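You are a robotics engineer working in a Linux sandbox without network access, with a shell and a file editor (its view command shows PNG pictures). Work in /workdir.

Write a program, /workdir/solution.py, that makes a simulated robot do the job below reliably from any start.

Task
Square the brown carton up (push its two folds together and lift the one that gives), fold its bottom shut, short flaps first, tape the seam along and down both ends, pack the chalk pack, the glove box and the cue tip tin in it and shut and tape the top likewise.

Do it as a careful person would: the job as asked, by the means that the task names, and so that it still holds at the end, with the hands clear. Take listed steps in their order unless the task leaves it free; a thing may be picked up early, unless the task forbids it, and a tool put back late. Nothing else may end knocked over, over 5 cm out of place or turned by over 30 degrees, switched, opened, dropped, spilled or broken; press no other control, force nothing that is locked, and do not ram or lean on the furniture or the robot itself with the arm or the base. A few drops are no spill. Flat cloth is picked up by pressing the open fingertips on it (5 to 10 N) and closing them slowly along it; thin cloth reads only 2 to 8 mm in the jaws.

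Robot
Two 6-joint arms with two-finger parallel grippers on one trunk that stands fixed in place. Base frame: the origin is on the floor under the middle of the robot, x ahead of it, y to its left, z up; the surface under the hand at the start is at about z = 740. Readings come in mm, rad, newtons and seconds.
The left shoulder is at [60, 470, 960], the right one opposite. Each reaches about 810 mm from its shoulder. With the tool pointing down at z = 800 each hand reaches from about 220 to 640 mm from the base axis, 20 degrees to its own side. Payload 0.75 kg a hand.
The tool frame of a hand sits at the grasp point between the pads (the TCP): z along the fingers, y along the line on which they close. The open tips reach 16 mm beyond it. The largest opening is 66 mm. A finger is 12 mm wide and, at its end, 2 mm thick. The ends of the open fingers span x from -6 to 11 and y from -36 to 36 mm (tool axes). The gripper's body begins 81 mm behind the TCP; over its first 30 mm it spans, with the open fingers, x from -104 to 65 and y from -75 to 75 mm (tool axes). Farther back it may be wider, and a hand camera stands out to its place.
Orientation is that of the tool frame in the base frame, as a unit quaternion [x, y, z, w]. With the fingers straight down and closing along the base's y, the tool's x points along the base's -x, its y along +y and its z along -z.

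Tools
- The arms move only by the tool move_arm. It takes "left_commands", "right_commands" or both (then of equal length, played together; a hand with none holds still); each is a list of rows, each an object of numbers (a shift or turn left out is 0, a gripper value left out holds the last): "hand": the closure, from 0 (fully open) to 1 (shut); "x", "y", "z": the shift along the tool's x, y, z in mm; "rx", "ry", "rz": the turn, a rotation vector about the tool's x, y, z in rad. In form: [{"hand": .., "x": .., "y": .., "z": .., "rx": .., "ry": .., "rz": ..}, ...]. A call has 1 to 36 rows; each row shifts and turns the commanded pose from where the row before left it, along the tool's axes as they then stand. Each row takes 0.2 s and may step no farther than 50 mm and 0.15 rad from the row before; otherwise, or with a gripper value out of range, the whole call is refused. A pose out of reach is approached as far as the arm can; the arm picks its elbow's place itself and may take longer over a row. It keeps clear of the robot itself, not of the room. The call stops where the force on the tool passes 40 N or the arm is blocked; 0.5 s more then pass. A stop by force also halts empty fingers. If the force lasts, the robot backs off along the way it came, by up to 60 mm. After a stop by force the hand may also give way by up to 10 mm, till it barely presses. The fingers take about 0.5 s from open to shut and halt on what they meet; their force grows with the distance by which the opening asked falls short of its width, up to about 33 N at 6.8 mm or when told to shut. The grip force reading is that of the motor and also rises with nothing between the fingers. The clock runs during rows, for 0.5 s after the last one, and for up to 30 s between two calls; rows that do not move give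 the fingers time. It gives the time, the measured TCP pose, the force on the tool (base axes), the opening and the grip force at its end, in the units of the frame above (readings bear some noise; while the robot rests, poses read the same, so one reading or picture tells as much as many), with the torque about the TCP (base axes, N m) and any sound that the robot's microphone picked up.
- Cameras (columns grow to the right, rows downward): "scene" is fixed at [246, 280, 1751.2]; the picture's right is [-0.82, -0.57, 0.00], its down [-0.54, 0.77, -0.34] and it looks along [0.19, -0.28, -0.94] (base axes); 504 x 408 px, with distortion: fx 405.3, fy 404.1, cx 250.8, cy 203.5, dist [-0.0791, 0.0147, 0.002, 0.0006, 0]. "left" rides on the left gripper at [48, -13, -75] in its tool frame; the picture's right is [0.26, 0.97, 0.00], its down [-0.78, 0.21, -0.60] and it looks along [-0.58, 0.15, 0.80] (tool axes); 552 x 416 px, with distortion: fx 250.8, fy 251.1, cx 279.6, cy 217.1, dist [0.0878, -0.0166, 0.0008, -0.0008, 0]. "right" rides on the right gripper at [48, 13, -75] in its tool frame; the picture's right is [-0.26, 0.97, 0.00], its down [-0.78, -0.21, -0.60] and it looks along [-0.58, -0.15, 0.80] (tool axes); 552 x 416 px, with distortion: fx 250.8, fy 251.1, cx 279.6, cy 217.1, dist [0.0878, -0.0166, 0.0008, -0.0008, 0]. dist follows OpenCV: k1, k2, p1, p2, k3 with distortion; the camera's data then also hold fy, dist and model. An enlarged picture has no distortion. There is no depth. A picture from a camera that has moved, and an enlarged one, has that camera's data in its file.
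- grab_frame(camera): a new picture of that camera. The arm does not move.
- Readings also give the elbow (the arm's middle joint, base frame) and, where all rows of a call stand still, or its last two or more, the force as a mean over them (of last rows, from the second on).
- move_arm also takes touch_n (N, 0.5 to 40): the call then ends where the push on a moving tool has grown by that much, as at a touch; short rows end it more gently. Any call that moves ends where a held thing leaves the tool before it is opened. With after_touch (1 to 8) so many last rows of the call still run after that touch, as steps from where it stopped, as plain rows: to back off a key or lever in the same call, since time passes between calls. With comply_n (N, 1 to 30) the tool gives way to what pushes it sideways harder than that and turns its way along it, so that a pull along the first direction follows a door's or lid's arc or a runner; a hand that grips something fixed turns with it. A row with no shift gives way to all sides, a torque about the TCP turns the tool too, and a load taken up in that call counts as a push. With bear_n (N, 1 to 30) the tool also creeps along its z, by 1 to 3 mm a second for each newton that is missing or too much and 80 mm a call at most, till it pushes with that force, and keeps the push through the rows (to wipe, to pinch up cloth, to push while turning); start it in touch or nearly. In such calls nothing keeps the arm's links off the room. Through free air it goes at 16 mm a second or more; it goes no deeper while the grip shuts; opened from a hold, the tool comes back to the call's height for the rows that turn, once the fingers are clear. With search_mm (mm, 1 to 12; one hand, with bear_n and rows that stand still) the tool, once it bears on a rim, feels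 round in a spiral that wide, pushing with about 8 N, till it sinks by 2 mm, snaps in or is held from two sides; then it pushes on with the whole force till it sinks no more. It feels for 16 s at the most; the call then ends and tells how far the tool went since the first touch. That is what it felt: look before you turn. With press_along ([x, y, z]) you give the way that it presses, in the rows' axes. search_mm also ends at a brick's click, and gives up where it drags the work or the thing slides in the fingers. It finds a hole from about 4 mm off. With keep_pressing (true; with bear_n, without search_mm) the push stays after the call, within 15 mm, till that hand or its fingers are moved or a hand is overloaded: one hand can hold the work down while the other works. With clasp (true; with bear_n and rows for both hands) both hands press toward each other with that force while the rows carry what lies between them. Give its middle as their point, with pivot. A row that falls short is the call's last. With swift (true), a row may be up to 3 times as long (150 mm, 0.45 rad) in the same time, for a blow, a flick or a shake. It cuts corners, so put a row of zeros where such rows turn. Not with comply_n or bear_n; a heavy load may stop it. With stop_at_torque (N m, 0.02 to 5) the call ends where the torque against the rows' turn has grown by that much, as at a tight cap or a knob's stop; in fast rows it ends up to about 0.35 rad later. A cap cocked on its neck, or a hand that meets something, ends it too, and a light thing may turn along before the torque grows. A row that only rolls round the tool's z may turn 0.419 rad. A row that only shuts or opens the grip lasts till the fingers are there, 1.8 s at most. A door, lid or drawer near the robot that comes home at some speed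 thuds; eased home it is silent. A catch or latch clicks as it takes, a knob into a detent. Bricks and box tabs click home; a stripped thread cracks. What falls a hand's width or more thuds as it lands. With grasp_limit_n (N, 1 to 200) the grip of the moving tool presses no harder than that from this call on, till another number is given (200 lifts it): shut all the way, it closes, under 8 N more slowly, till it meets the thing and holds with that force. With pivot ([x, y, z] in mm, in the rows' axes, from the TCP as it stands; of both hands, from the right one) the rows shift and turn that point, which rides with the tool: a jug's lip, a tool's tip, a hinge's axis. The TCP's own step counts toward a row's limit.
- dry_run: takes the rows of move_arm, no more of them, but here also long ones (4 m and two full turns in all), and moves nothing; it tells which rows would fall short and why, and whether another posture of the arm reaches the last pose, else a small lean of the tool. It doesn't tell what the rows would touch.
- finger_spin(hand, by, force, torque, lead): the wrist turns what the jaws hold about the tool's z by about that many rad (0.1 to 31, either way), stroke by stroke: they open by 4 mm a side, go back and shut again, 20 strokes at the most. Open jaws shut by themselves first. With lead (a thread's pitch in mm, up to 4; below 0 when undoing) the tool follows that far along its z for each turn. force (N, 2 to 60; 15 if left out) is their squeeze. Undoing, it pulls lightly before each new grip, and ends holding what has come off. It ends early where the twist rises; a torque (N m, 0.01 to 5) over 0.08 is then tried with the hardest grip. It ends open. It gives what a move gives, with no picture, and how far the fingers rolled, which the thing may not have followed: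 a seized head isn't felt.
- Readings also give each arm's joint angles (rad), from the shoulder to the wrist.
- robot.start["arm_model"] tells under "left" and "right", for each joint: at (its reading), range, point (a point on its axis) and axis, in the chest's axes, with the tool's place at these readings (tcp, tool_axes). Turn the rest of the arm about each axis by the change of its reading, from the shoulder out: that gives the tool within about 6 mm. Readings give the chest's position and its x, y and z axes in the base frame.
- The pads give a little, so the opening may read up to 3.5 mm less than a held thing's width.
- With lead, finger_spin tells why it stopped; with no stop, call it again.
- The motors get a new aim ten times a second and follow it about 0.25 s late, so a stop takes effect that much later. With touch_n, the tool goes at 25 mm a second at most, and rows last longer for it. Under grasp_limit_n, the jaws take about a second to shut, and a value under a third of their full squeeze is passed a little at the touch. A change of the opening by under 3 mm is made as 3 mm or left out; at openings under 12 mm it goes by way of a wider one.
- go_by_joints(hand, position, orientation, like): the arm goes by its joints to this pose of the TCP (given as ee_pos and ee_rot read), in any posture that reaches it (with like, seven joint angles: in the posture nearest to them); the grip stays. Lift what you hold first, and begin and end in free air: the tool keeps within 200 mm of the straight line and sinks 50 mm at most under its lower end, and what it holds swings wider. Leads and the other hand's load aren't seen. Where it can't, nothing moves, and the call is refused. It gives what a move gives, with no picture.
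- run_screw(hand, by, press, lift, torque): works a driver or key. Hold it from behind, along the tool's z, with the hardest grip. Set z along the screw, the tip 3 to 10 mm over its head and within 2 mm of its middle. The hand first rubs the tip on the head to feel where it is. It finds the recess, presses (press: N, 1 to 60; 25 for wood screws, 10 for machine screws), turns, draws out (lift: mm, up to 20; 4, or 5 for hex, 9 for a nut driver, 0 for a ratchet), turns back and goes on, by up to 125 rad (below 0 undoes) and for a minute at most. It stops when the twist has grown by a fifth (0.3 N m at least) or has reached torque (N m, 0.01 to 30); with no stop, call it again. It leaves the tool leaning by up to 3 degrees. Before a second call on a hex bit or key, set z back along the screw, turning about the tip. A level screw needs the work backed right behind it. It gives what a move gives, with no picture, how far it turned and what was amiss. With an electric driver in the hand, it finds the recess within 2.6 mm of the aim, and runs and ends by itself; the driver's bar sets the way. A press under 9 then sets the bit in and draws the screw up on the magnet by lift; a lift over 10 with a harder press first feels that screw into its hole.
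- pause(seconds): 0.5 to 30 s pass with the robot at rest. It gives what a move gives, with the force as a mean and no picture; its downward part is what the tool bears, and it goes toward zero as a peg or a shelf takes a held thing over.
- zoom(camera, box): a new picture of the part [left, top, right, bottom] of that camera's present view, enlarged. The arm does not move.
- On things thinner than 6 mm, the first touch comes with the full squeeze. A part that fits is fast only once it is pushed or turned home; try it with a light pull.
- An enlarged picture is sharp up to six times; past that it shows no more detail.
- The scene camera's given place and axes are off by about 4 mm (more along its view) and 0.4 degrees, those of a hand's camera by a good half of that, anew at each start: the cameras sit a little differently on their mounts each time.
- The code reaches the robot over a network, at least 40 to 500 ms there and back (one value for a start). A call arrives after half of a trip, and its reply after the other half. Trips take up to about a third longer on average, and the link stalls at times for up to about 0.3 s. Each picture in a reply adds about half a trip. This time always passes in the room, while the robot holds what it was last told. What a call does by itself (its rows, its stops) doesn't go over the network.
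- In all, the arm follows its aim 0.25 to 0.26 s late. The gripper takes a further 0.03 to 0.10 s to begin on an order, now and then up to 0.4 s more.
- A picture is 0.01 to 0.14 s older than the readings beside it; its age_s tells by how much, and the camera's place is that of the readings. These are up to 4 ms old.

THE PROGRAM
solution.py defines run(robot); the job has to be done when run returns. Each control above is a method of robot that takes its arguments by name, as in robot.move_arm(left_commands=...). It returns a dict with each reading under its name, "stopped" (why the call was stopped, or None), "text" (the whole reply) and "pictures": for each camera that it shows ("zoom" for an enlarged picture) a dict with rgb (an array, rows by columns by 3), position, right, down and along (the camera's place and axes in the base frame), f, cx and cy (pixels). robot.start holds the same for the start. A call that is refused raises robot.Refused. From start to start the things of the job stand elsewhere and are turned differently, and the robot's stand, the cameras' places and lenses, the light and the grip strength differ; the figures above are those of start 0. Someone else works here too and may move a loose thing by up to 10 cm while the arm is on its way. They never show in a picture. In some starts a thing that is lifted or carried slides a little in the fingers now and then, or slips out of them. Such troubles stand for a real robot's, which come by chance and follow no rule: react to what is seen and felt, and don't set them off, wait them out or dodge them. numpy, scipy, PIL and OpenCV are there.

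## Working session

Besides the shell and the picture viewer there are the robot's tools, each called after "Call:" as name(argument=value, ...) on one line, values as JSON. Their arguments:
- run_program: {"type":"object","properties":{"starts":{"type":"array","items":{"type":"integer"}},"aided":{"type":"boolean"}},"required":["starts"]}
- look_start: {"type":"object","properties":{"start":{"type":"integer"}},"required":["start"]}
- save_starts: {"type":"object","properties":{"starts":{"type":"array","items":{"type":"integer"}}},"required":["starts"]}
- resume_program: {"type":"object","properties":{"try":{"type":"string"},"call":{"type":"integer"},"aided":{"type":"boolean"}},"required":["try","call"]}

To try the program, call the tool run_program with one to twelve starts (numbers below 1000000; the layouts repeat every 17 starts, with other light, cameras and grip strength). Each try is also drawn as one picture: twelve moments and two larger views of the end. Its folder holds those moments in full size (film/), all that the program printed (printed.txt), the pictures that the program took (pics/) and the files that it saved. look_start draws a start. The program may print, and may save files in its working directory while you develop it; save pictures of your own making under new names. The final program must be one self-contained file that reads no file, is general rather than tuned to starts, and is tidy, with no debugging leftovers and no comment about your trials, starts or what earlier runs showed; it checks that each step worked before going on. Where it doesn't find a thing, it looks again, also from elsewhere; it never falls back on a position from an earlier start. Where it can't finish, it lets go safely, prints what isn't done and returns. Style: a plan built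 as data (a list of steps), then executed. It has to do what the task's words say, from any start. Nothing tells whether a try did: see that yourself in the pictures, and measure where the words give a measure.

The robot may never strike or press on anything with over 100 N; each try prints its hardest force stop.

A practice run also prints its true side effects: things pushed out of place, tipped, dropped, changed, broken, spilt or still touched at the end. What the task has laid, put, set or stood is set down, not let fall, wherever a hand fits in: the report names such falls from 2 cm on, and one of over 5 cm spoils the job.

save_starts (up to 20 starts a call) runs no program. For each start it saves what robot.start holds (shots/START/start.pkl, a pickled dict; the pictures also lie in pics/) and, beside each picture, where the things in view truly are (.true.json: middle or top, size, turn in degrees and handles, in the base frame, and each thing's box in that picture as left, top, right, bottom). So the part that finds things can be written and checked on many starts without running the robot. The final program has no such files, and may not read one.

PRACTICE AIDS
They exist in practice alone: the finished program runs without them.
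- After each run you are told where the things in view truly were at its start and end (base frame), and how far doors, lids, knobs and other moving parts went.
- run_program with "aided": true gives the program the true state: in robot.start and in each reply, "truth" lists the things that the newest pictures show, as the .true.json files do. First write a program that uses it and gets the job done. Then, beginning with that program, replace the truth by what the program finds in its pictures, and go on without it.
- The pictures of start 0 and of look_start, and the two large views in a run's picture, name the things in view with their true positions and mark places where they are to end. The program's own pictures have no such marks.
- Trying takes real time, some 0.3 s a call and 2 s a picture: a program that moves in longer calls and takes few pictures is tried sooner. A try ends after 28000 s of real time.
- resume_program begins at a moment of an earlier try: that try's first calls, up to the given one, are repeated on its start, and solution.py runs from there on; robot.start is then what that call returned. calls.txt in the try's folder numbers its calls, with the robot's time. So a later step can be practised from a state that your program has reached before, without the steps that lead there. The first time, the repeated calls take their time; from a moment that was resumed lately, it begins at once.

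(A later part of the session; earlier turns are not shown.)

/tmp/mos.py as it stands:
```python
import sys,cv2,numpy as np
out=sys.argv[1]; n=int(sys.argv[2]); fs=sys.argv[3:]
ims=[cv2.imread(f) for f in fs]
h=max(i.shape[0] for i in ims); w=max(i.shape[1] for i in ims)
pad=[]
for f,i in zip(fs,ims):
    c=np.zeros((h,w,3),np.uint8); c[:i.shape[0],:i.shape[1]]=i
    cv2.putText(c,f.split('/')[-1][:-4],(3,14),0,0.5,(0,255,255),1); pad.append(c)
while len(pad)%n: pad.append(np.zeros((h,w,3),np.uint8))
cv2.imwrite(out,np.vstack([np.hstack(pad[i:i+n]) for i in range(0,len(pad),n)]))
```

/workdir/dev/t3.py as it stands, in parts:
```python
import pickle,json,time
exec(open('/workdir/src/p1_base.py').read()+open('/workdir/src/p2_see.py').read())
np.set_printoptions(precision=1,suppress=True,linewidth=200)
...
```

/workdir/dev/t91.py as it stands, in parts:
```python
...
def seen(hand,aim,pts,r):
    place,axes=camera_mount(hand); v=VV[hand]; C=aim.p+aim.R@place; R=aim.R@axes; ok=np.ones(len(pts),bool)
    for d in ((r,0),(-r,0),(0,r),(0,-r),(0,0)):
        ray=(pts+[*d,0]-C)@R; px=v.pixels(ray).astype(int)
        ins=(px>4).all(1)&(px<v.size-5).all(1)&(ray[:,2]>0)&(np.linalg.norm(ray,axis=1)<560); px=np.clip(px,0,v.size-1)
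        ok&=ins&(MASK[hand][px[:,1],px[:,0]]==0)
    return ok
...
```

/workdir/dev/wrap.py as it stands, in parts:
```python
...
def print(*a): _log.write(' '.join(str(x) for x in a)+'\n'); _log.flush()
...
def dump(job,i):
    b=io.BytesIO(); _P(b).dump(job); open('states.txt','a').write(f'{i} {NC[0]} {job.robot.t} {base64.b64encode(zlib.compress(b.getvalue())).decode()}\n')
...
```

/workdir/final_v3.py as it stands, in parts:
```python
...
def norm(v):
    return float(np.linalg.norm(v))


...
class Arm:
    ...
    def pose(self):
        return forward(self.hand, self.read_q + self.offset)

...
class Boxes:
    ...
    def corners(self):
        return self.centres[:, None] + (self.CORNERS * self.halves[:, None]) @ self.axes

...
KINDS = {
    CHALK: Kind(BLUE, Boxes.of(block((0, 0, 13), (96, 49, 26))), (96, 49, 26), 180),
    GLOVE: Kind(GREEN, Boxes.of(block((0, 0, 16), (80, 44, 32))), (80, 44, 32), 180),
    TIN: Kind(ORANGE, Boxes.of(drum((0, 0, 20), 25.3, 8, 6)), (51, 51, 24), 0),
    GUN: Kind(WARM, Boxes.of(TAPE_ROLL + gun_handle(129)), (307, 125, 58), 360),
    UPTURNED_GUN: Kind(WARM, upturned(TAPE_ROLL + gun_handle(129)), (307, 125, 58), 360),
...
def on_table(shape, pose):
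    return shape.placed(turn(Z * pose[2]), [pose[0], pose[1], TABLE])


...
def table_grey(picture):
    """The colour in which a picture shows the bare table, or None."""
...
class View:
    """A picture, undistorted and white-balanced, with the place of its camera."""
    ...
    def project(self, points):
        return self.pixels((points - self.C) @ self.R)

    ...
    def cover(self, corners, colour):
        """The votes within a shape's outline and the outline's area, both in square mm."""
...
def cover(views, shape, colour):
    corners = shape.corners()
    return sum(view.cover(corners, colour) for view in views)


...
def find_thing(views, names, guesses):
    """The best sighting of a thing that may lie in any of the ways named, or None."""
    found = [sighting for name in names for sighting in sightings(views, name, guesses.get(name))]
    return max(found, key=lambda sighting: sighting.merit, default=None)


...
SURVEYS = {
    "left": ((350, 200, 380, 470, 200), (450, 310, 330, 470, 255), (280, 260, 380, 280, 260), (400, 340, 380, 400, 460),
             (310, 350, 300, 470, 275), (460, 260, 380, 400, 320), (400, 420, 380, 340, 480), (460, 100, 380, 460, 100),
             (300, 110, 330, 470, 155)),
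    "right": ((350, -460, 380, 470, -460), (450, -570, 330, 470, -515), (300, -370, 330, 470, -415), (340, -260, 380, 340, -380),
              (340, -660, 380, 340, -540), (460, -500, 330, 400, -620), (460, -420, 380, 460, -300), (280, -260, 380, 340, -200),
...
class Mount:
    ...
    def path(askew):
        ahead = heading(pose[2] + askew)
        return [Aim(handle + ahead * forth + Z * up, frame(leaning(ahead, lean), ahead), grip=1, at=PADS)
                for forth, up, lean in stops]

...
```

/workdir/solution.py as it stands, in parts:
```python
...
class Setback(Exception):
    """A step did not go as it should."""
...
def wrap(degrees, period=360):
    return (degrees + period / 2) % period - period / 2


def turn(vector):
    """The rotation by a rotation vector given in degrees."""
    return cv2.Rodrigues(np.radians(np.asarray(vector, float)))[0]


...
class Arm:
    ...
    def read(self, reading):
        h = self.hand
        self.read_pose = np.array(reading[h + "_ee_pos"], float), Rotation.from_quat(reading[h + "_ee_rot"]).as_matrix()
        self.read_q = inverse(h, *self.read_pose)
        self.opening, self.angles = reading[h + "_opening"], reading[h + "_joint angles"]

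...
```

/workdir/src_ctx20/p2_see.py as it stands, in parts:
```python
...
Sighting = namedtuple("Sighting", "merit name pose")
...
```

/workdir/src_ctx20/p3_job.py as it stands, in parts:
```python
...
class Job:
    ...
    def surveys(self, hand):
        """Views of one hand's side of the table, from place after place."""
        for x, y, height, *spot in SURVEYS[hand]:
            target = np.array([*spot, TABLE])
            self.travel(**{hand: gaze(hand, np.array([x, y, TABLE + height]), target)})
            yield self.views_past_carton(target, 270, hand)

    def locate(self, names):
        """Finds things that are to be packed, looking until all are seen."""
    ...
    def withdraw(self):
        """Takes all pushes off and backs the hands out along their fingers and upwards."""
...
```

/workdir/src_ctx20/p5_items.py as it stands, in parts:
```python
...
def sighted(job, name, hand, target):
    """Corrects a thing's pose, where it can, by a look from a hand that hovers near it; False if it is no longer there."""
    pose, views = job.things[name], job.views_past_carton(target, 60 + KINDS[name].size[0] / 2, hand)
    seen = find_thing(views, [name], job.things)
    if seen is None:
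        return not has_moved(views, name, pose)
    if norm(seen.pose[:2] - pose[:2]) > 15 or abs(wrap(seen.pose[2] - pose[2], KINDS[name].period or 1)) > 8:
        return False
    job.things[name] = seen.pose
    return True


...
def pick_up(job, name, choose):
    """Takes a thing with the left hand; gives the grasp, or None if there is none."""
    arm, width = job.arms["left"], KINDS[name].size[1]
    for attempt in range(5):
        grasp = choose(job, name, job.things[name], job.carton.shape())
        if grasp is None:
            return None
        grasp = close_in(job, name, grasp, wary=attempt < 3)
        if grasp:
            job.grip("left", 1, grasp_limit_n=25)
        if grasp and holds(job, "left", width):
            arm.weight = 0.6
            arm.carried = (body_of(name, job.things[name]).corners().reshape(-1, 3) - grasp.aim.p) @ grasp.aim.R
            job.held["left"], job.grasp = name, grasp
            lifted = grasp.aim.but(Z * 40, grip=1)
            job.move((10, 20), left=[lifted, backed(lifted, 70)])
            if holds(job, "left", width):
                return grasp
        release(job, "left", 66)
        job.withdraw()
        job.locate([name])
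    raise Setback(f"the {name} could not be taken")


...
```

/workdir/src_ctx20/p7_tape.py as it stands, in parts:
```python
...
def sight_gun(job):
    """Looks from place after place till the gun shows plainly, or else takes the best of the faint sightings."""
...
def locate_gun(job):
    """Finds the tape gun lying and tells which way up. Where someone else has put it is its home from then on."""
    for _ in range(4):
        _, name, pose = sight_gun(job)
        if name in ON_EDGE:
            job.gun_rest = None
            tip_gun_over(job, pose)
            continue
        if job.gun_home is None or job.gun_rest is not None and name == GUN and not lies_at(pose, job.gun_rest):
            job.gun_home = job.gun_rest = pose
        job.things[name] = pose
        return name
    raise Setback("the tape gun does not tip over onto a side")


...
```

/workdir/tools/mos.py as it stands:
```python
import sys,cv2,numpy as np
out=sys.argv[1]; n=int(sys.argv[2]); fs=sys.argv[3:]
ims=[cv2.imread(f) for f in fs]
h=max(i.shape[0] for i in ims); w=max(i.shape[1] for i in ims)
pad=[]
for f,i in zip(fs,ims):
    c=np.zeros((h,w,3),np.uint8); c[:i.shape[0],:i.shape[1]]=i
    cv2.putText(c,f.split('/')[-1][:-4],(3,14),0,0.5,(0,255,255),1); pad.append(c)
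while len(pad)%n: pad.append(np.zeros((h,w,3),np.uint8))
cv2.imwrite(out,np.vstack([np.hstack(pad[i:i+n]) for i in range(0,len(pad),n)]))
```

View /workdir/runs/129_start179/film.png

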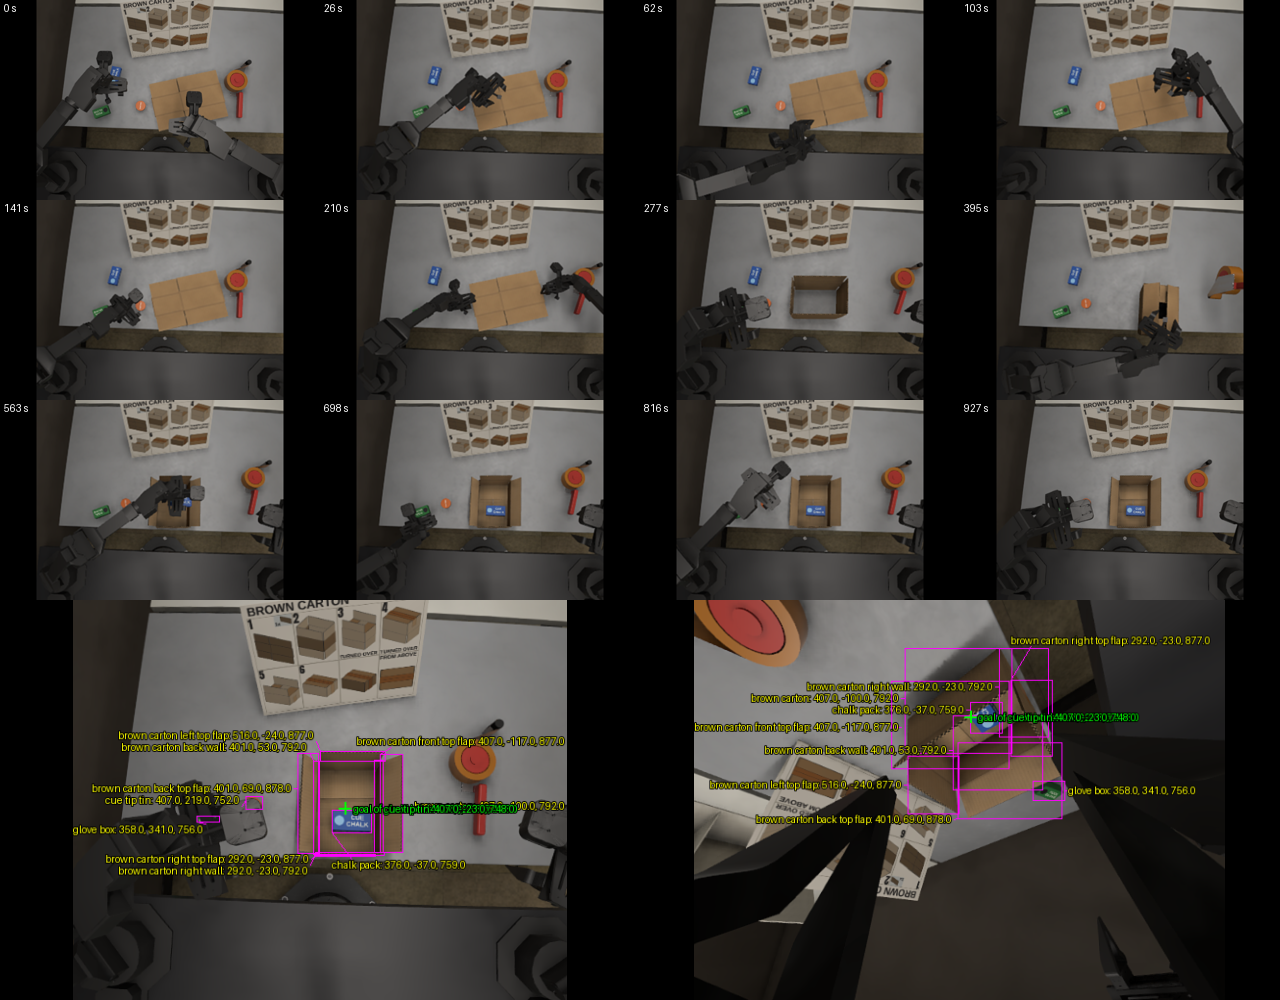

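```bash
cd /workdir && P=runs/129_start179/pics && python3 tools/mos.py /tmp/m.png 4 $P/356_zoom.png $P/357_left.png $P/359_zoom.png $P/360_left.png $P/365_zoom.png $P/366_left.png $P/368_zoom.png $P/369_left.png; sed -n '/^Fit\b\|^def refine/,/^# ---.*moving and looking/p' solution.py
```

```text
Fit = namedtuple("Fit", "x doubt edges share matches")


def refine(views, build, colour, x, spread, reaches=(8, 4, 3), spacing=9, nudge=0.25):
    """Fits the parameters to the colour edges; counts the edges that agree and their share of those found.

    Each camera may turn a little as well, since none is placed exactly.
    """
    n, build = len(x), lru_cache(2)(build)
    prior = x = np.concatenate([x, np.zeros(2 * len(views))])
    spread = np.concatenate([spread, np.full(2 * len(views), nudge)])
    marks = build(tuple(x[:n])).marks(spacing)

    def cameras(trial):
        return [(view.C, view.R @ turn([*angles, 0])) for view, angles in zip(views, trial[n:].reshape(-1, 2))]

    def residuals(trial):
        shape = build(tuple(trial[:n]))
        return np.concatenate([misfit(camera, shape, match) for camera, match in zip(cameras(trial), matches)])

    for reach in reaches:
        matches = [view.match(build(tuple(x[:n])), marks, colour, reach, camera) for view, camera in zip(views, cameras(x))]
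        x, doubt = least_squares(residuals, x, prior, spread, reach / 5, 3)
    agree = np.abs(residuals(x)) < 1.5
    return Fit(x[:n], doubt[:n], int(agree.sum()), agree.sum() / max(1, len(agree)), matches)


def search(views, kind, guess):
    """The rough poses at which a kind of thing explains much of its colour in the views that show any, the best first."""
    anchor = kind.shape.centres[0] * [1, 1, 0]
    shape = kind.shape.placed(np.eye(3), -anchor)

    def build(x):
        return on_table(shape, x)

    seeds, showing = [], []
    for view in views:
        blobs = [p for p in view.blobs(kind.colour, TABLE + 0.8 * kind.size[2], 0.15 * kind.size[1] ** 2)
                 if 200 < p[0] < 800 and abs(p[1]) < 800]
        showing += [view] * bool(blobs)
        for p in blobs:
            seeds += [p] * all(norm(p - s) > 30 for s in seeds)
    starts = [(p[0], p[1], yaw) for p in seeds for yaw in range(0, max(kind.period, 1), 60)]
    starts += [guess + turn(Z * guess[2]) @ anchor] if seeds and guess is not None else []
    steps = np.array([kind.size[1] / 4, kind.size[1] / 4, 16 * bool(kind.period)])
    peaks, poses = sorted((climb(showing, build, kind.colour, s, steps, 3) for s in starts), key=lambda peak: -peak[1]), []
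    for x, score in peaks:
        if not poses or score > 0.5 * peaks[0][1] and len(poses) < 2 and abs(wrap(x[2] - poses[0][2], kind.period or 1)) > 120:
            x, _ = climb(showing, build, kind.colour, x, steps / 4, 3)
            poses.append(x - turn(Z * x[2]) @ anchor)
    return poses


Sighting = namedtuple("Sighting", "merit name pose")


def sightings(views, name, guess):
    """The poses (x, y, yaw) at which a loose thing's outline fits the views."""
    kind, sought = KINDS[name], SOUGHT[name]
    for x in search(views, sought, guess):
        fit = refine(views, lambda x: on_table(kind.shape, x), kind.colour, x, (10, 10, 10 if kind.period else 0.01), spacing=4)
        seen = max(view.cover(on_table(sought.shape, fit.x).corners(), sought.colour)[0] for view in views)
        whole = len({box for match in fit.matches for box in match.box}) / len(kind.shape.centres)
        if fit.edges >= 15 and fit.share >= 0.6 and fit.doubt.max() <= 4 and seen >= 0.3 * sought.size[1] ** 2 and whole >= 0.5:
            yield Sighting(fit.edges * seen, name, np.array([fit.x[0], fit.x[1], wrap(fit.x[2], kind.period or 360)]))


def find_thing(views, names, guesses):
    """The best sighting of a thing that may lie in any of the ways named, or None."""
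    found = [sighting for name in names for sighting in sightings(views, name, guesses.get(name))]
    return max(found, key=lambda sighting: sighting.merit, default=None)


def has_moved(views, name, pose):
    """Whether views from close by, which tell little along a long thing, show it away from its pose."""
    kind = KINDS[name]
    shifts = [np.abs((seen - pose) @ turn(Z * pose[2])) for seen in search(views, SOUGHT[name], pose)]
    return all(along > min(kind.size[0] / 3, 32) or across > 14 or abs(wrap(spin, kind.period or 1)) > 12
               for along, across, spin in shifts)


FLAP_ANGLES = np.arange(-60, 121, 3)
FLAP_RIM = np.array([(a, 1, 0) for a in np.linspace(-0.85, 0.85, 10)]
                    + [(a, b, 0) for a in (-1, 1) for b in np.linspace(-0.4, 0.8, 6)])


def flap_evidence(views, carton, i):
    """For each angle, how well the views show the free edges of an upper flap standing so."""
    box, points, directions = 3 * i + 2, [], []
    for angle in FLAP_ANGLES:
        shape = replace(carton, flaps=(angle,) * 4).shape()
        axes = shape.axes[box][[0, 2, 1]]
        points.append(shape.centres[box] + FLAP_RIM * shape.halves[box][[0, 2, 1]] @ axes)
        directions.append(axes[(FLAP_RIM[:, 1] < 1).astype(int)])
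    points, directions, rest = np.vstack(points), np.vstack(directions), carton.shape().without(box)
    votes = sum((view.contrast(points, directions) - 0.3) * ~rest.hit_by(view.C, points - view.C, 0.995) for view in views)
    return votes.reshape(len(FLAP_ANGLES), -1).sum(1)


def with_flaps_seen(views, carton):
    """The carton with each upper flap at the angle that the views support best."""
    for i in (0, 2) * 2 if min(carton.flaps[0::2]) > 35 else (0, 2, 1, 3) * 2:
        merit = flap_evidence(views, carton, i) - np.minimum(np.abs(FLAP_ANGLES - carton.flaps[i]) / 12, 3)
        carton = replace(carton, flaps=carton.flaps[:i] + (FLAP_ANGLES[merit.argmax()],) + carton.flaps[i + 1:])
    return carton


def find_carton(views, expected):
    """The carton near where and how it is expected, or None."""
    def build(x):
        return expected.given(x).shape()

    standing = expected.stance != LYING
    skew = 0 if standing or expected.skew < 10 else 8
    x, _ = climb(views, build, CARD, expected.numbers(), (20, 20, 8, skew, 0, 0, 0, 0), 5)
    spread = (10, 10, 5, 3 if standing else 0.05 + skew) + (0.01 if expected.taped else 4,) * 4
    fit = refine(views, build, CARD, x, spread)
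    if standing and not expected.taped:
        x = with_flaps_seen(views, expected.given(np.r_[fit.x[:4], x[4:]])).numbers()
        fit = refine(views, build, CARD, x, spread[:4] + (1.5,) * 4)
    if fit.edges < 50 or fit.share < 0.7 or fit.doubt[:3].max() > 4.5:
        return None
    return expected.given(fit.x)


def edges_of(view, shape):
    """Matches a shape in a view whose camera is only roughly placed; None if it does not fit well."""
    def build(x):
        return shape.placed(np.eye(3), np.array(x[:3]) - view.C).placed(turn(x[3:]), view.C)

    fit = refine([view], build, CARD, np.zeros(6), (20, 20, 20, 6, 6, 6), (30, 16, 8, 4, 3))
    return fit.matches[0] if fit.edges >= 50 and fit.share > 0.85 else None


def fit_trims(views, matches, carton):
    """Finds the cameras' mounts, the joints' offsets and the flat carton's pose that explain all edges."""
    arm = [2, 2, 3, 0.25, 0.25, 0.25, 3, 3, 3, 3, 3, 3]
    spread = [50, 50, 10] + [5, 5, 7, 0.5, 0.5, 0.5] + arm + arm
    parts = {"scene": slice(3, 9), "left": slice(9, 21), "right": slice(21, 33)}
    x = prior = np.concatenate([carton.pose, np.zeros(30)])
    flat = replace(carton, pose=ZERO).shape().placed(np.eye(3), -Z * TABLE)

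    def residuals(trial):
        shape = on_table(flat, trial)
        return np.concatenate([misfit(v.corrected(trial[parts[v.camera]]), shape, m) for v, m in zip(views, matches)])

    for scale, rounds in ((4, 3), (2, 1), (0.6, 3)):
        x, _ = least_squares(residuals, x, prior, spread, scale, rounds)
    return x[:3], {camera: x[part] for camera, part in parts.items()}, np.median(np.abs(residuals(x)))


# ---------------------------------------------------------------- moving and looking
```

View /tmp/m.png

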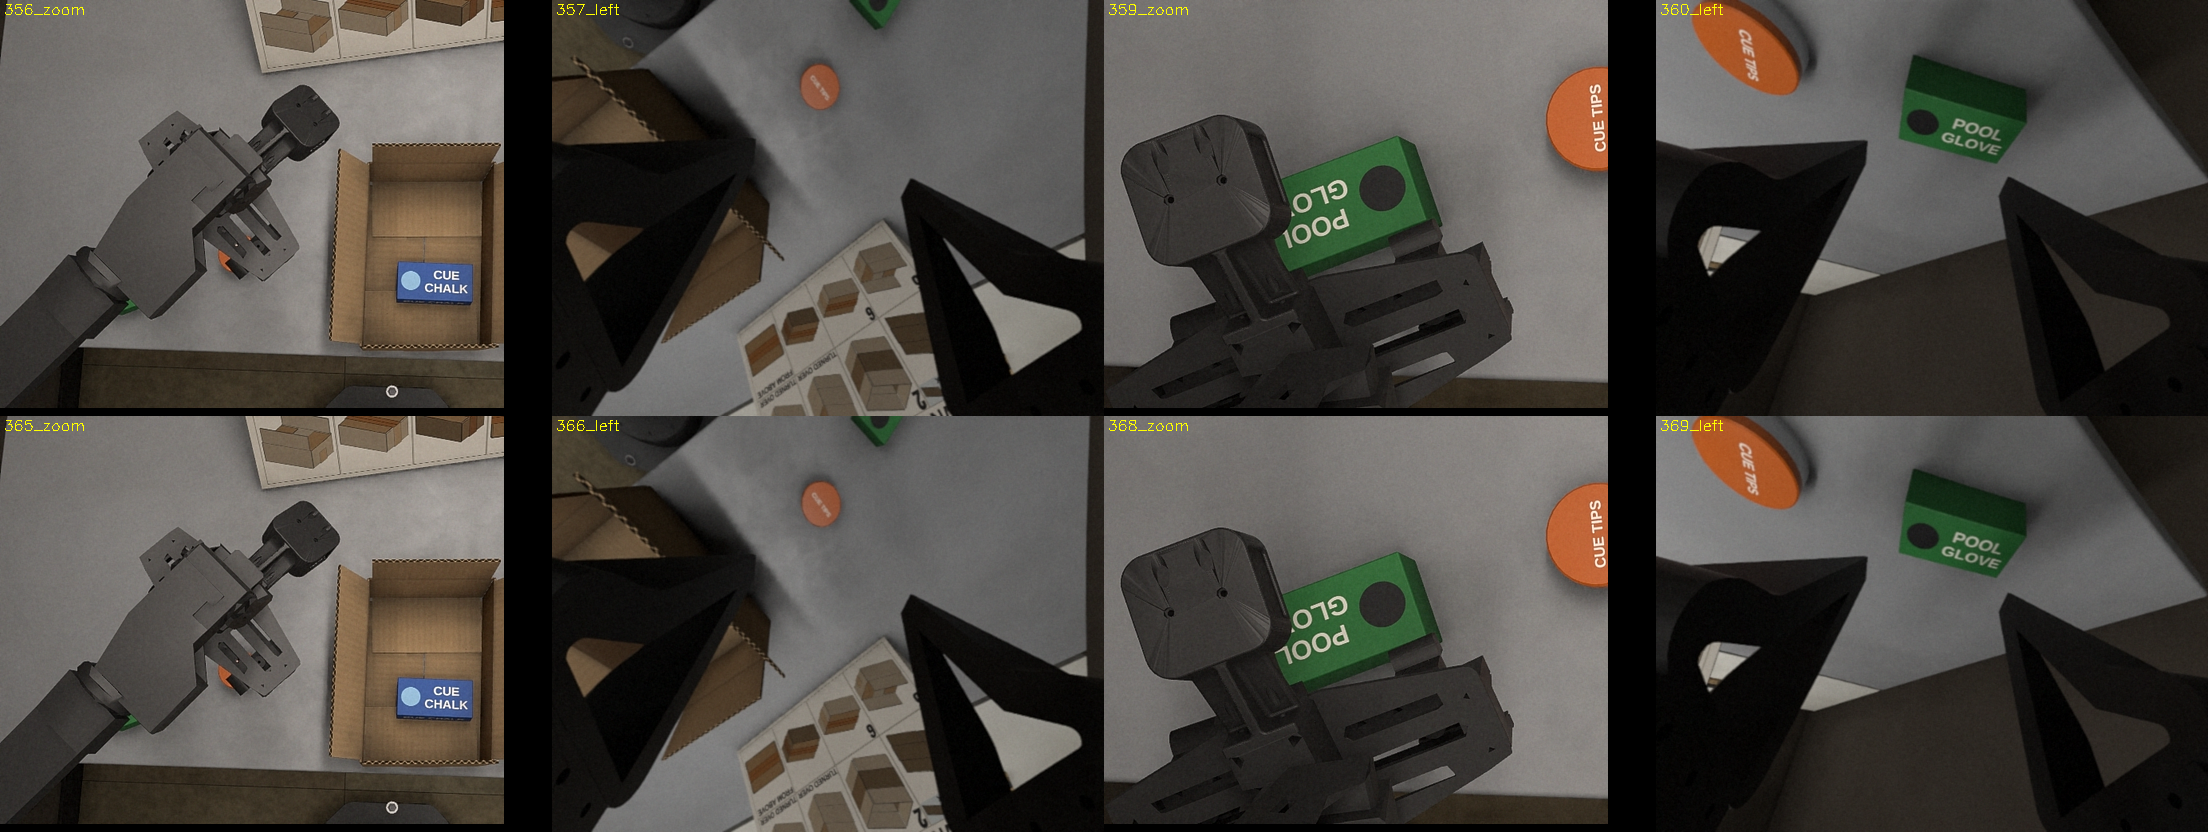

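```bash
cd /workdir && sed -n '/    def view(/,/^# ---.*calibration/p' solution.py
```

```text
    def view(self, camera, box=None):
        """A new view from a camera, whole or enlarged."""
        if box is None:
            picture = self.take(self.robot.grab_frame(camera=camera))["pictures"][camera]
            grey = table_grey(picture)
            self.greys[camera] += [] if grey is None else [grey]
        else:
            picture = self.take(self.robot.zoom(camera=camera, box=box))["pictures"]["zoom"]
        white = np.median(self.greys[camera] or [np.full(3, 135.0)], 0)
        view = View(camera, picture, white, self.arms[camera].read_q if camera in SIDE else None)
        view.C, view.R = view.corrected(self.trims[camera])
        if camera == "scene" and box is None:
            self.scene = view
        return view

    def views(self, target, radius, hands):
        """Views from the hands as they stand, and from the scene camera enlarged round the target."""
        middle = self.scene.project(target)
        half = radius * self.scene.f / norm(target - self.scene.C) * self.scene.size / self.scene.size[1]
        low, high = np.maximum(middle - half, 0), np.minimum(middle + half, self.scene.size)
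        scene = [self.view("scene", [int(v) for v in (*low, *high)])] if (high - low > 20).all() else []
        return scene + [self.view(hand) for hand in hands]

    def views_past_carton(self, target, radius, hand):
        """Views of a loose thing, which the carton may hide in part from the scene camera."""
        views = self.views(target, radius, [hand])
        for view in views[:-1]:
            view.blank(self.carton.shape())
        return views

    def carton_middle(self):
        c = self.carton
        if c.stance == LYING:
            return c.point(0, -75 * cos(c.skew), TABLE + 75 * sin(c.skew))
        return c.point(0, 0, c.crease - 40)

    def glance_at_carton(self):
        """The carton as it shows from where the hands are, or None."""
        return find_carton(self.views(self.carton_middle(), 250, self.free_hands()), self.carton)

    def locate_carton(self):
        for choice in range(3):
            self.look_out(self.carton_middle(), choice)
            found = self.glance_at_carton()
            if found:
                self.carton = found
                return found
        raise Setback("the carton is not to be seen as it should be")

    def approach_carton(self, hovers):
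        """Brings the hands to their hovers by the carton and makes sure that it is still there."""
        before = self.carton
        self.travel(**hovers(before))
        found = self.glance_at_carton()
        if found is None or norm(found.pose - before.pose) > 4:
            if norm(self.locate_carton().pose - before.pose) > 8:
                raise Setback("the carton has been moved")
            self.travel(**hovers(self.carton))
        return self.carton

    def surveys(self, hand):
        """Views of one hand's side of the table, from place after place."""
        for x, y, height, *spot in SURVEYS[hand]:
            target = np.array([*spot, TABLE])
            self.travel(**{hand: gaze(hand, np.array([x, y, TABLE + height]), target)})
            yield self.views_past_carton(target, 270, hand)

    def locate(self, names):
        """Finds things that are to be packed, looking until all are seen."""
        missing = list(names)
        for views in self.surveys("left"):
            for name in list(missing):
                found = find_thing(views, [name], self.things)
                if found:
                    self.things[name] = found.pose
                    missing.remove(name)
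            if not missing:
                return
        raise Setback("not to be seen: " + ", ".join(missing))

    def withdraw(self):
        """Takes all pushes off and backs the hands out along their fingers and upwards."""
        for hand, arm in self.arms.items():
            aim = Aim(*arm.pose())
            if aim.p[2] > TABLE + 300:
                continue
            for back, up in ((50, 70), (0, 90), (80, 20), (30, 20)):
                path = [aim, aim.but(Z * up / 4 - aim.R[:, 2] * back / 2), aim.but(Z * up - aim.R[:, 2] * back)]
                if arm.ease(path) > 0:
                    self.move(12, **{hand: path})
                    break


# ---------------------------------------------------------------- calibration
```

```bash
cd /workdir && nproc && cat runs/129_start179/pics/357_left.json | head -c 700; echo; ls runs/129_start179/pics | grep -E "^35[67]"; sed -n '/^SURVEYS/,/^class Job/p' solution.py | head -20; sed -n '/    def cover/,/    def blobs/p' solution.py | tail -12; grep -n "\.locate(\|sighted(\|find_thing(\|Sighting\|\.merit" solution.py
```

```text
2
{"position": [353.0, 199.4, 1122.4], "right": [0.5246, 0.8398, 0.1401], "down": [0.6679, -0.508, 0.5438], "along": [0.5278, -0.1918, -0.8274], "f": 250.8, "cx": 279.6, "cy": 217.1, "fy": 251.1, "dist": [0.0878, -0.0166, 0.0008, -0.0008, 0], "model": "radial", "age_s": 0.095}
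356_zoom.json
356_zoom.png
357_left.json
357_left.png
SURVEYS = {
    "left": ((350, 200, 380, 470, 200), (450, 310, 330, 470, 255), (280, 260, 380, 280, 260), (400, 340, 380, 400, 460),
             (310, 350, 300, 470, 275), (460, 260, 380, 400, 320), (400, 420, 380, 340, 480), (460, 100, 380, 460, 100),
             (300, 110, 330, 470, 155)),
    "right": ((350, -460, 380, 470, -460), (450, -570, 330, 470, -515), (300, -370, 330, 470, -415), (340, -260, 380, 340, -380),
              (340, -660, 380, 340, -540), (460, -500, 330, 400, -620), (460, -420, 380, 460, -300), (280, -260, 380, 340, -200),
              (450, -130, 380, 470, -295)),
}
WORK_SPOT = np.array([410.0, -50, 820])


def camera_mount(hand):
    """The place and the axes (right, down, along) of a hand's camera in its tool frame."""
    s = SIDE[hand]
    return np.array([48.0, -13 * s, -75]), frame([-0.577, 0.153 * s, 0.802], [0.256 * s, 0.967, 0])


def camera_aim(hand, eye, target, roll):
    """The aim that puts a hand's camera at `eye` with the target in the part of the picture clear of the fingers."""
    place, axes = camera_mount(hand)
        pixels = self.pixels(rays)
        low = np.clip(pixels.min((0, 1)), 0, self.size).astype(int)
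        high = np.clip(pixels.max((0, 1)) + 2, 0, self.size).astype(int)
        if (high <= low).any():
            return np.zeros(2)
        mask = np.zeros((high - low)[::-1], np.uint8)
        for box in np.round((pixels - low) * 8).astype(np.int32):
            cv2.fillConvexPoly(mask, cv2.convexHull(box), 1, shift=3)
        area = cv2.countNonZero(mask) * (max(rays[..., 2].mean(), 50) / self.f) ** 2
        return area * np.array([cv2.mean(self.vote(colour)[low[1]:high[1], low[0]:high[0]], mask)[0], 1])

    def blobs(self, colour, height, least):
674:Sighting = namedtuple("Sighting", "merit name pose")
685:            yield Sighting(fit.edges * seen, name, np.array([fit.x[0], fit.x[1], wrap(fit.x[2], kind.period or 360)]))
688:def find_thing(views, names, guesses):
691:    return max(found, key=lambda sighting: sighting.merit, default=None)
1023:                found = find_thing(views, [name], self.things)
1193:def sighted(job, name, hand, target):
1196:    seen = find_thing(views, [name], job.things)
1209:    if not sighted(job, name, "left", grasp.aim.p):
1240:        job.locate([name])
1344:        job.locate(loose)
1783:        seen = find_thing(views, [GUN] if job.gun_home is None else [GUN, UPTURNED_GUN, *ON_EDGE], job.things)
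1785:        if seen and seen.merit > PLAIN_MERIT:
1789:    return max(found, key=lambda sighting: sighting.merit)
1832:        if sighted(job, name, "right", hover.p):
```

```bash
cd /workdir && cat > tools/survey_stats.py <<'EOF'
import sys,glob,json,cv2,numpy as np
from multiprocessing import Pool
sys.path.insert(0,'/workdir')
import final_v3 as S
cv2.setNumThreads(1)
def load(f):
    p=json.load(open(f[:-4]+'.json')); p['rgb']=cv2.imread(f)[...,::-1].copy()
    for k in ('position','right','down','along'): p[k]=np.array(p[k],float)
    return p
def one(d):
    out=[]
    P=sorted(glob.glob(d+'/pics/*_left.png'),key=lambda f:int(f.split('/')[-1].split('_')[0]))
    greys=[g for g in (S.table_grey(load(f)) for f in P[:25]) if g is not None]
    white=np.median(greys,0); n=0
    for f in P:
        pos=np.array(json.load(open(f[:-4]+'.json'))['position'])
        ks=[k for k,s in enumerate(S.SURVEYS['left']) if np.linalg.norm(pos-[s[0],s[1],740+s[2]])<45]
        num=int(f.split('/')[-1].split('_')[0])
        if not ks or num<100 or not glob.glob(d+f'/pics/{num-1:03d}_zoom.png') or glob.glob(d+f'/pics/{num+1:03d}_right.png'): continue
        n+=1
        if n>7: break
        v=S.View('left',load(f),white,None)
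        for name in S.ITEMS:
            s=S.find_thing([v],[name],{})
            if s and s.pose[1]>60:
                k=S.KINDS[name]; c=S.on_table(k.shape,s.pose).corners()
                votes,area=v.cover(c,k.colour)
                px=v.project(c); inside=min(px.min(),(v.size-px).min())
                out.append((d.split('start')[-1],num,ks[0],name,np.round(s.pose).tolist(),round(s.merit/votes),round(votes/(k.size[0]*k.size[1]),2),round(votes/area,2),round(inside)))
    return out
if __name__=='__main__':
    with Pool(2) as p: R=sum(p.map(one,sorted(glob.glob('/workdir/runs/12[89]_start*'))),[])
    import pickle; pickle.dump(R,open('/tmp/ss.pkl','wb'))
    for name in S.ITEMS:
        r=[x for x in R if x[3]==name]; print(name,len(r),'fraction pct',np.percentile([x[6] for x in r],[0,5,10,25,50,75,100]).round(2))
        for x in sorted(r,key=lambda x:x[6])[:14]: print('  ',x)
EOF
time OMP_NUM_THREADS=1 timeout 400 python3 tools/survey_stats.py
```

```text
cue tip tin 121 fraction pct [0.43 0.63 0.66 0.73 0.8  0.83 0.88]
   ('172', 103, 0, 'cue tip tin', [418.0, 81.0, -0.0], 29, np.float64(0.43), np.float64(0.47), 140)
   ('186', 104, 0, 'cue tip tin', [433.0, 156.0, 0.0], 36, np.float64(0.53), np.float64(0.59), 128)
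   ('179', 106, 0, 'cue tip tin', [396.0, 133.0, 0.0], 36, np.float64(0.54), np.float64(0.57), 97)
   ('169', 105, 0, 'cue tip tin', [428.0, 155.0, -0.0], 36, np.float64(0.55), np.float64(0.61), 128)
   ('174', 371, 1, 'cue tip tin', [466.0, 247.0, 0.0], 39, np.float64(0.61), np.float64(0.67), 108)
   ('179', 331, 0, 'cue tip tin', [407.0, 208.0, 0.0], 42, np.float64(0.63), np.float64(0.66), 68)
   ('179', 383, 0, 'cue tip tin', [407.0, 208.0, 0.0], 42, np.float64(0.63), np.float64(0.66), 68)
   ('179', 125, 0, 'cue tip tin', [407.0, 207.0, -0.0], 42, np.float64(0.64), np.float64(0.67), 70)
   ('179', 366, 0, 'cue tip tin', [407.0, 208.0, 0.0], 42, np.float64(0.64), np.float64(0.67), 68)
   ('179', 374, 0, 'cue tip tin', [407.0, 208.0, 0.0], 42, np.float64(0.64), np.float64(0.67), 67)
   ('166', 339, 0, 'cue tip tin', [451.0, 209.0, -0.0], 36, np.float64(0.66), np.float64(0.74), 123)
   ('166', 396, 0, 'cue tip tin', [451.0, 209.0, -0.0], 36, np.float64(0.66), np.float64(0.75), 123)
   ('179', 357, 0, 'cue tip tin', [407.0, 208.0, -0.0], 42, np.float64(0.66), np.float64(0.69), 67)
   ('166', 105, 0, 'cue tip tin', [451.0, 209.0, -0.0], 36, np.float64(0.67), np.float64(0.74), 123)
glove box 123 fraction pct [0.2  0.23 0.25 0.42 0.54 0.66 1.1 ]
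   ('179', 374, 0, 'glove box', [350.0, 306.0, 22.0], 15, np.float64(0.2), np.float64(0.42), -72)
   ('165', 122, 0, 'glove box', [352.0, 335.0, 88.0], 18, np.float64(0.21), np.float64(0.35), -56)
   ('179', 331, 0, 'glove box', [350.0, 306.0, 22.0], 17, np.float64(0.21), np.float64(0.41), -70)
   ('179', 357, 0, 'glove box', [351.0, 305.0, 22.0], 17, np.float64(0.21), np.float64(0.41), -71)
   ('165', 310, 0, 'glove box', [351.0, 335.0, 88.0], 18, np.float64(0.22), np.float64(0.35), -56)
   ('179', 383, 0, 'glove box', [351.0, 305.0, 22.0], 17, np.float64(0.22), np.float64(0.41), -70)
   ('179', 106, 0, 'glove box', [350.0, 306.0, 21.0], 17, np.float64(0.23), np.float64(0.41), -68)
   ('179', 125, 0, 'glove box', [350.0, 306.0, 22.0], 17, np.float64(0.23), np.float64(0.42), -69)
   ('179', 366, 0, 'glove box', [351.0, 306.0, 22.0], 17, np.float64(0.23), np.float64(0.42), -69)
   ('182', 320, 0, 'glove box', [356.0, 337.0, 88.0], 19, np.float64(0.24), np.float64(0.33), -51)
   ('182', 347, 0, 'glove box', [356.0, 337.0, 88.0], 19, np.float64(0.24), np.float64(0.3), -49)
   ('165', 103, 0, 'glove box', [401.0, 85.0, -10.0], 21, np.float64(0.25), np.float64(0.18), 120)
   ('182', 126, 0, 'glove box', [356.0, 337.0, 88.0], 21, np.float64(0.25), np.float64(0.33), -52)
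   ('180', 104, 0, 'glove box', [417.0, 98.0, -61.0], 54, np.float64(0.26), np.float64(0.2), 99)
chalk pack 92 fraction pct [0.38 0.54 0.79 0.85 0.96 1.12 1.34]
   ('166', 124, 0, 'chalk pack', [599.0, 259.0, 16.0], 50, np.float64(0.38), np.float64(0.34), 164)
   ('166', 105, 0, 'chalk pack', [599.0, 259.0, 16.0], 44, np.float64(0.4), np.float64(0.36), 164)
   ('166', 339, 0, 'chalk pack', [599.0, 259.0, 16.0], 55, np.float64(0.44), np.float64(0.39), 166)
   ('183', 105, 0, 'chalk pack', [600.0, 258.0, 15.0], 49, np.float64(0.5), np.float64(0.45), 164)
   ('183', 325, 0, 'chalk pack', [600.0, 258.0, 16.0], 51, np.float64(0.53), np.float64(0.48), 165)
   ('183', 124, 0, 'chalk pack', [600.0, 258.0, 15.0], 51, np.float64(0.54), np.float64(0.49), 165)
   ('178', 133, 0, 'chalk pack', [567.0, 230.0, -79.0], 62, np.float64(0.65), np.float64(0.52), 139)
   ('172', 326, 0, 'chalk pack', [618.0, 295.0, -81.0], 43, np.float64(0.67), np.float64(0.51), 142)
   ('180', 123, 0, 'chalk pack', [538.0, 198.0, 45.0], 54, np.float64(0.78), np.float64(0.63), 142)
   ('180', 316, 0, 'chalk pack', [536.0, 201.0, 50.0], 42, np.float64(0.79), np.float64(0.63), 144)
   ('186', 140, 0, 'chalk pack', [674.0, 155.0, -57.0], 53, np.float64(0.8), np.float64(0.66), 141)
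   ('185', 134, 0, 'chalk pack', [578.0, 198.0, 15.0], 68, np.float64(0.81), np.float64(0.73), 172)
   ('186', 104, 0, 'chalk pack', [671.0, 160.0, -53.0], 54, np.float64(0.81), np.float64(0.67), 143)
   ('174', 105, 0, 'chalk pack', [517.0, 143.0, 18.0], 73, np.float64(0.82), np.float64(0.69), 147)
real	0m10.096s
user	0m16.759s
sys	0m0.387s
```

```bash
cd /workdir && python3 - <<'EOF'
import pickle,numpy as np
R=pickle.load(open('/tmp/ss.pkl','rb'))
for n in ('cue tip tin','glove box','chalk pack'):
    r=[x for x in R if x[3]==n]; e=np.array([x[5] for x in r])
    print(n,len(r),'edges pct',np.percentile(e,[0,10,25,50,75,100]),'<30:',(e<30).sum())
    for x in sorted(r,key=lambda x:x[5]):
        if x[5]>=19 and (x[5]<34 or x[8]<0): print('   ',x[:3],x[4:6],x[8])
def sub(f,a,b):
    s=open(f).read(); assert s.count(a)==1,(f,a); open(f,'w').write(s.replace(a,b))
sub('src/p2_see.py','Sighting = namedtuple("Sighting", "merit name pose")','Sighting = namedtuple("Sighting", "merit edges name pose")')
sub('src/p2_see.py','''            yield Sighting(fit.edges * seen, name, np.array([fit.x[0], fit.x[1], wrap(fit.x[2], kind.period or 360)]))''',
'''            pose = np.array([fit.x[0], fit.x[1], wrap(fit.x[2], kind.period or 360)])
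            yield Sighting(fit.edges * seen, fit.edges, name, pose)''')
sub('src/p7_tape.py','_, name, pose = sight_gun(job)','*_, name, pose = sight_gun(job)')
sub('src/p3_job.py','''        """Finds things that are to be packed, looking until all are seen."""
        missing = list(names)
        for views in self.surveys("left"):
            for name in list(missing):
                found = find_thing(views, [name], self.things)
                if found:
                    self.things[name] = found.pose
                    missing.remove(name)
            if not missing:
                return
        raise Setback("not to be seen: " + ", ".join(missing))
''','''        """Finds things that are to be packed, looking until all show plainly: one corner does not tell how a box lies."""
        edges = dict.fromkeys(names, 0)
        for views in self.surveys("left"):
            for name in names:
                found = edges[name] < PLAIN_EDGES and find_thing(views, [name], self.things)
                if found and found.edges > edges[name]:
                    self.things[name], edges[name] = found.pose, found.edges
            if all(count >= PLAIN_EDGES for count in edges.values()):
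                return
        missing = [name for name in names if not edges[name]]
        if missing:
            raise Setback("not to be seen: " + ", ".join(missing))
''')
sub('src/p3_job.py','WORK_SPOT = np.array([410.0, -50, 820])\n','PLAIN_EDGES = 30\nWORK_SPOT = np.array([410.0, -50, 820])\n')
sub('src/p5_items.py','''    if norm(seen.pose[:2] - pose[:2]) > 15 or abs(wrap(seen.pose[2] - pose[2], KINDS[name].period or 1)) > 8:
        return False
    job.things[name] = seen.pose
    return True
''','''    job.things[name] = seen.pose
    return norm(seen.pose[:2] - pose[:2]) <= 15 and abs(wrap(seen.pose[2] - pose[2], KINDS[name].period or 1)) <= 8
''')
sub('src/p5_items.py','''    """Takes a thing with the left hand; gives the grasp, or None if there is none."""''',
'''    """Takes a thing with the left hand; gives the grasp, or None if there is none.

    After a miss it goes by a fresh survey and by the last close look in turn.
    """''')
sub('src/p5_items.py','''        job.withdraw()
        job.locate([name])
''','''        job.withdraw()
        if attempt % 2 == 0:
            job.locate([name])
''')
EOF
cat src/p*.py > solution.py && python3 -c "import solution" && diff final_v3.py solution.py; sed -n '/^def clear_work_area/,/^def /p' solution.py
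```

```text
cue tip tin 121 edges pct [29. 36. 39. 42. 48. 51.] <30: 1
    ('172', 103, 0) ([418.0, 81.0, -0.0], 29) 140
glove box 123 edges pct [15. 22. 52. 62. 71. 90.] <30: 18
    ('182', 320, 0) ([356.0, 337.0, 88.0], 19) -51
    ('182', 347, 0) ([356.0, 337.0, 88.0], 19) -49
    ('165', 103, 0) ([401.0, 85.0, -10.0], 21) 120
    ('182', 126, 0) ([356.0, 337.0, 88.0], 21) -52
    ('174', 143, 0) ([357.0, 285.0, 29.0], 26) -50
    ('174', 329, 0) ([356.0, 286.0, 29.0], 28) -46
    ('182', 107, 0) ([405.0, 80.0, -7.0], 28) 127
    ('174', 124, 0) ([357.0, 285.0, 29.0], 29) -44
    ('174', 357, 0) ([356.0, 286.0, 29.0], 29) -46
    ('174', 105, 0) ([357.0, 285.0, 29.0], 30) -43
    ('166', 339, 0) ([319.0, 226.0, 3.0], 44) -16
    ('166', 124, 0) ([319.0, 223.0, -1.0], 45) -14
    ('183', 124, 0) ([321.0, 222.0, -1.0], 45) -11
    ('183', 325, 0) ([321.0, 227.0, 4.0], 45) -13
    ('183', 351, 0) ([321.0, 227.0, 4.0], 65) -14
chalk pack 92 edges pct [ 42.   50.1  55.   73.   82.  107. ] <30: 0
    ('184', 143, 0) ([367.0, 233.0, 12.0], 52) -22
    ('184', 330, 0) ([367.0, 233.0, 12.0], 52) -24
    ('167', 142, 0) ([369.0, 233.0, 12.0], 53) -20
    ('184', 105, 0) ([367.0, 233.0, 12.0], 53) -20
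    ('184', 124, 0) ([368.0, 233.0, 12.0], 53) -20
    ('167', 329, 0) ([369.0, 234.0, 12.0], 54) -18
    ('167', 123, 0) ([369.0, 233.0, 12.0], 55) -17
    ('167', 104, 0) ([369.0, 233.0, 12.0], 57) -15
674c674
< Sighting = namedtuple("Sighting", "merit name pose")
---
> Sighting = namedtuple("Sighting", "merit edges name pose")
685c685,686
<             yield Sighting(fit.edges * seen, name, np.array([fit.x[0], fit.x[1], wrap(fit.x[2], kind.period or 360)]))
---
>             pose = np.array([fit.x[0], fit.x[1], wrap(fit.x[2], kind.period or 360)])
>             yield Sighting(fit.edges * seen, fit.edges, name, pose)
790a792
> PLAIN_EDGES = 30
1019,1020c1021,1022
<         """Finds things that are to be packed, looking until all are seen."""
<         missing = list(names)
---
>         """Finds things that are to be packed, looking until all show plainly: one corner does not tell how a box lies."""
>         edges = dict.fromkeys(names, 0)
1022,1027c1024,1028
<             for name in list(missing):
<                 found = find_thing(views, [name], self.things)
<                 if found:
<                     self.things[name] = found.pose
<                     missing.remove(name)
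<             if not missing:
---
>             for name in names:
>                 found = edges[name] < PLAIN_EDGES and find_thing(views, [name], self.things)
>                 if found and found.edges > edges[name]:
>                     self.things[name], edges[name] = found.pose, found.edges
>             if all(count >= PLAIN_EDGES for count in edges.values()):
1029c1030,1032
<         raise Setback("not to be seen: " + ", ".join(missing))
---
>         missing = [name for name in names if not edges[name]]
>         if missing:
>             raise Setback("not to be seen: " + ", ".join(missing))
1199,1200d1201
<     if norm(seen.pose[:2] - pose[:2]) > 15 or abs(wrap(seen.pose[2] - pose[2], KINDS[name].period or 1)) > 8:
<         return False
1202c1203
<     return True
---
>     return norm(seen.pose[:2] - pose[:2]) <= 15 and abs(wrap(seen.pose[2] - pose[2], KINDS[name].period or 1)) <= 8
1221c1222,1225
<     """Takes a thing with the left hand; gives the grasp, or None if there is none."""
---
>     """Takes a thing with the left hand; gives the grasp, or None if there is none.
> 
>     After a miss it goes by a fresh survey and by the last close look in turn.
>     """
1240c1244,1245
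<         job.locate([name])
---
>         if attempt % 2 == 0:
>             job.locate([name])
1795c1800
<         _, name, pose = sight_gun(job)
---
>         *_, name, pose = sight_gun(job)
def clear_work_area(job):
    make_ready(job, ITEMS)
    put_gun(job, gun_aside)


def square(job):
```

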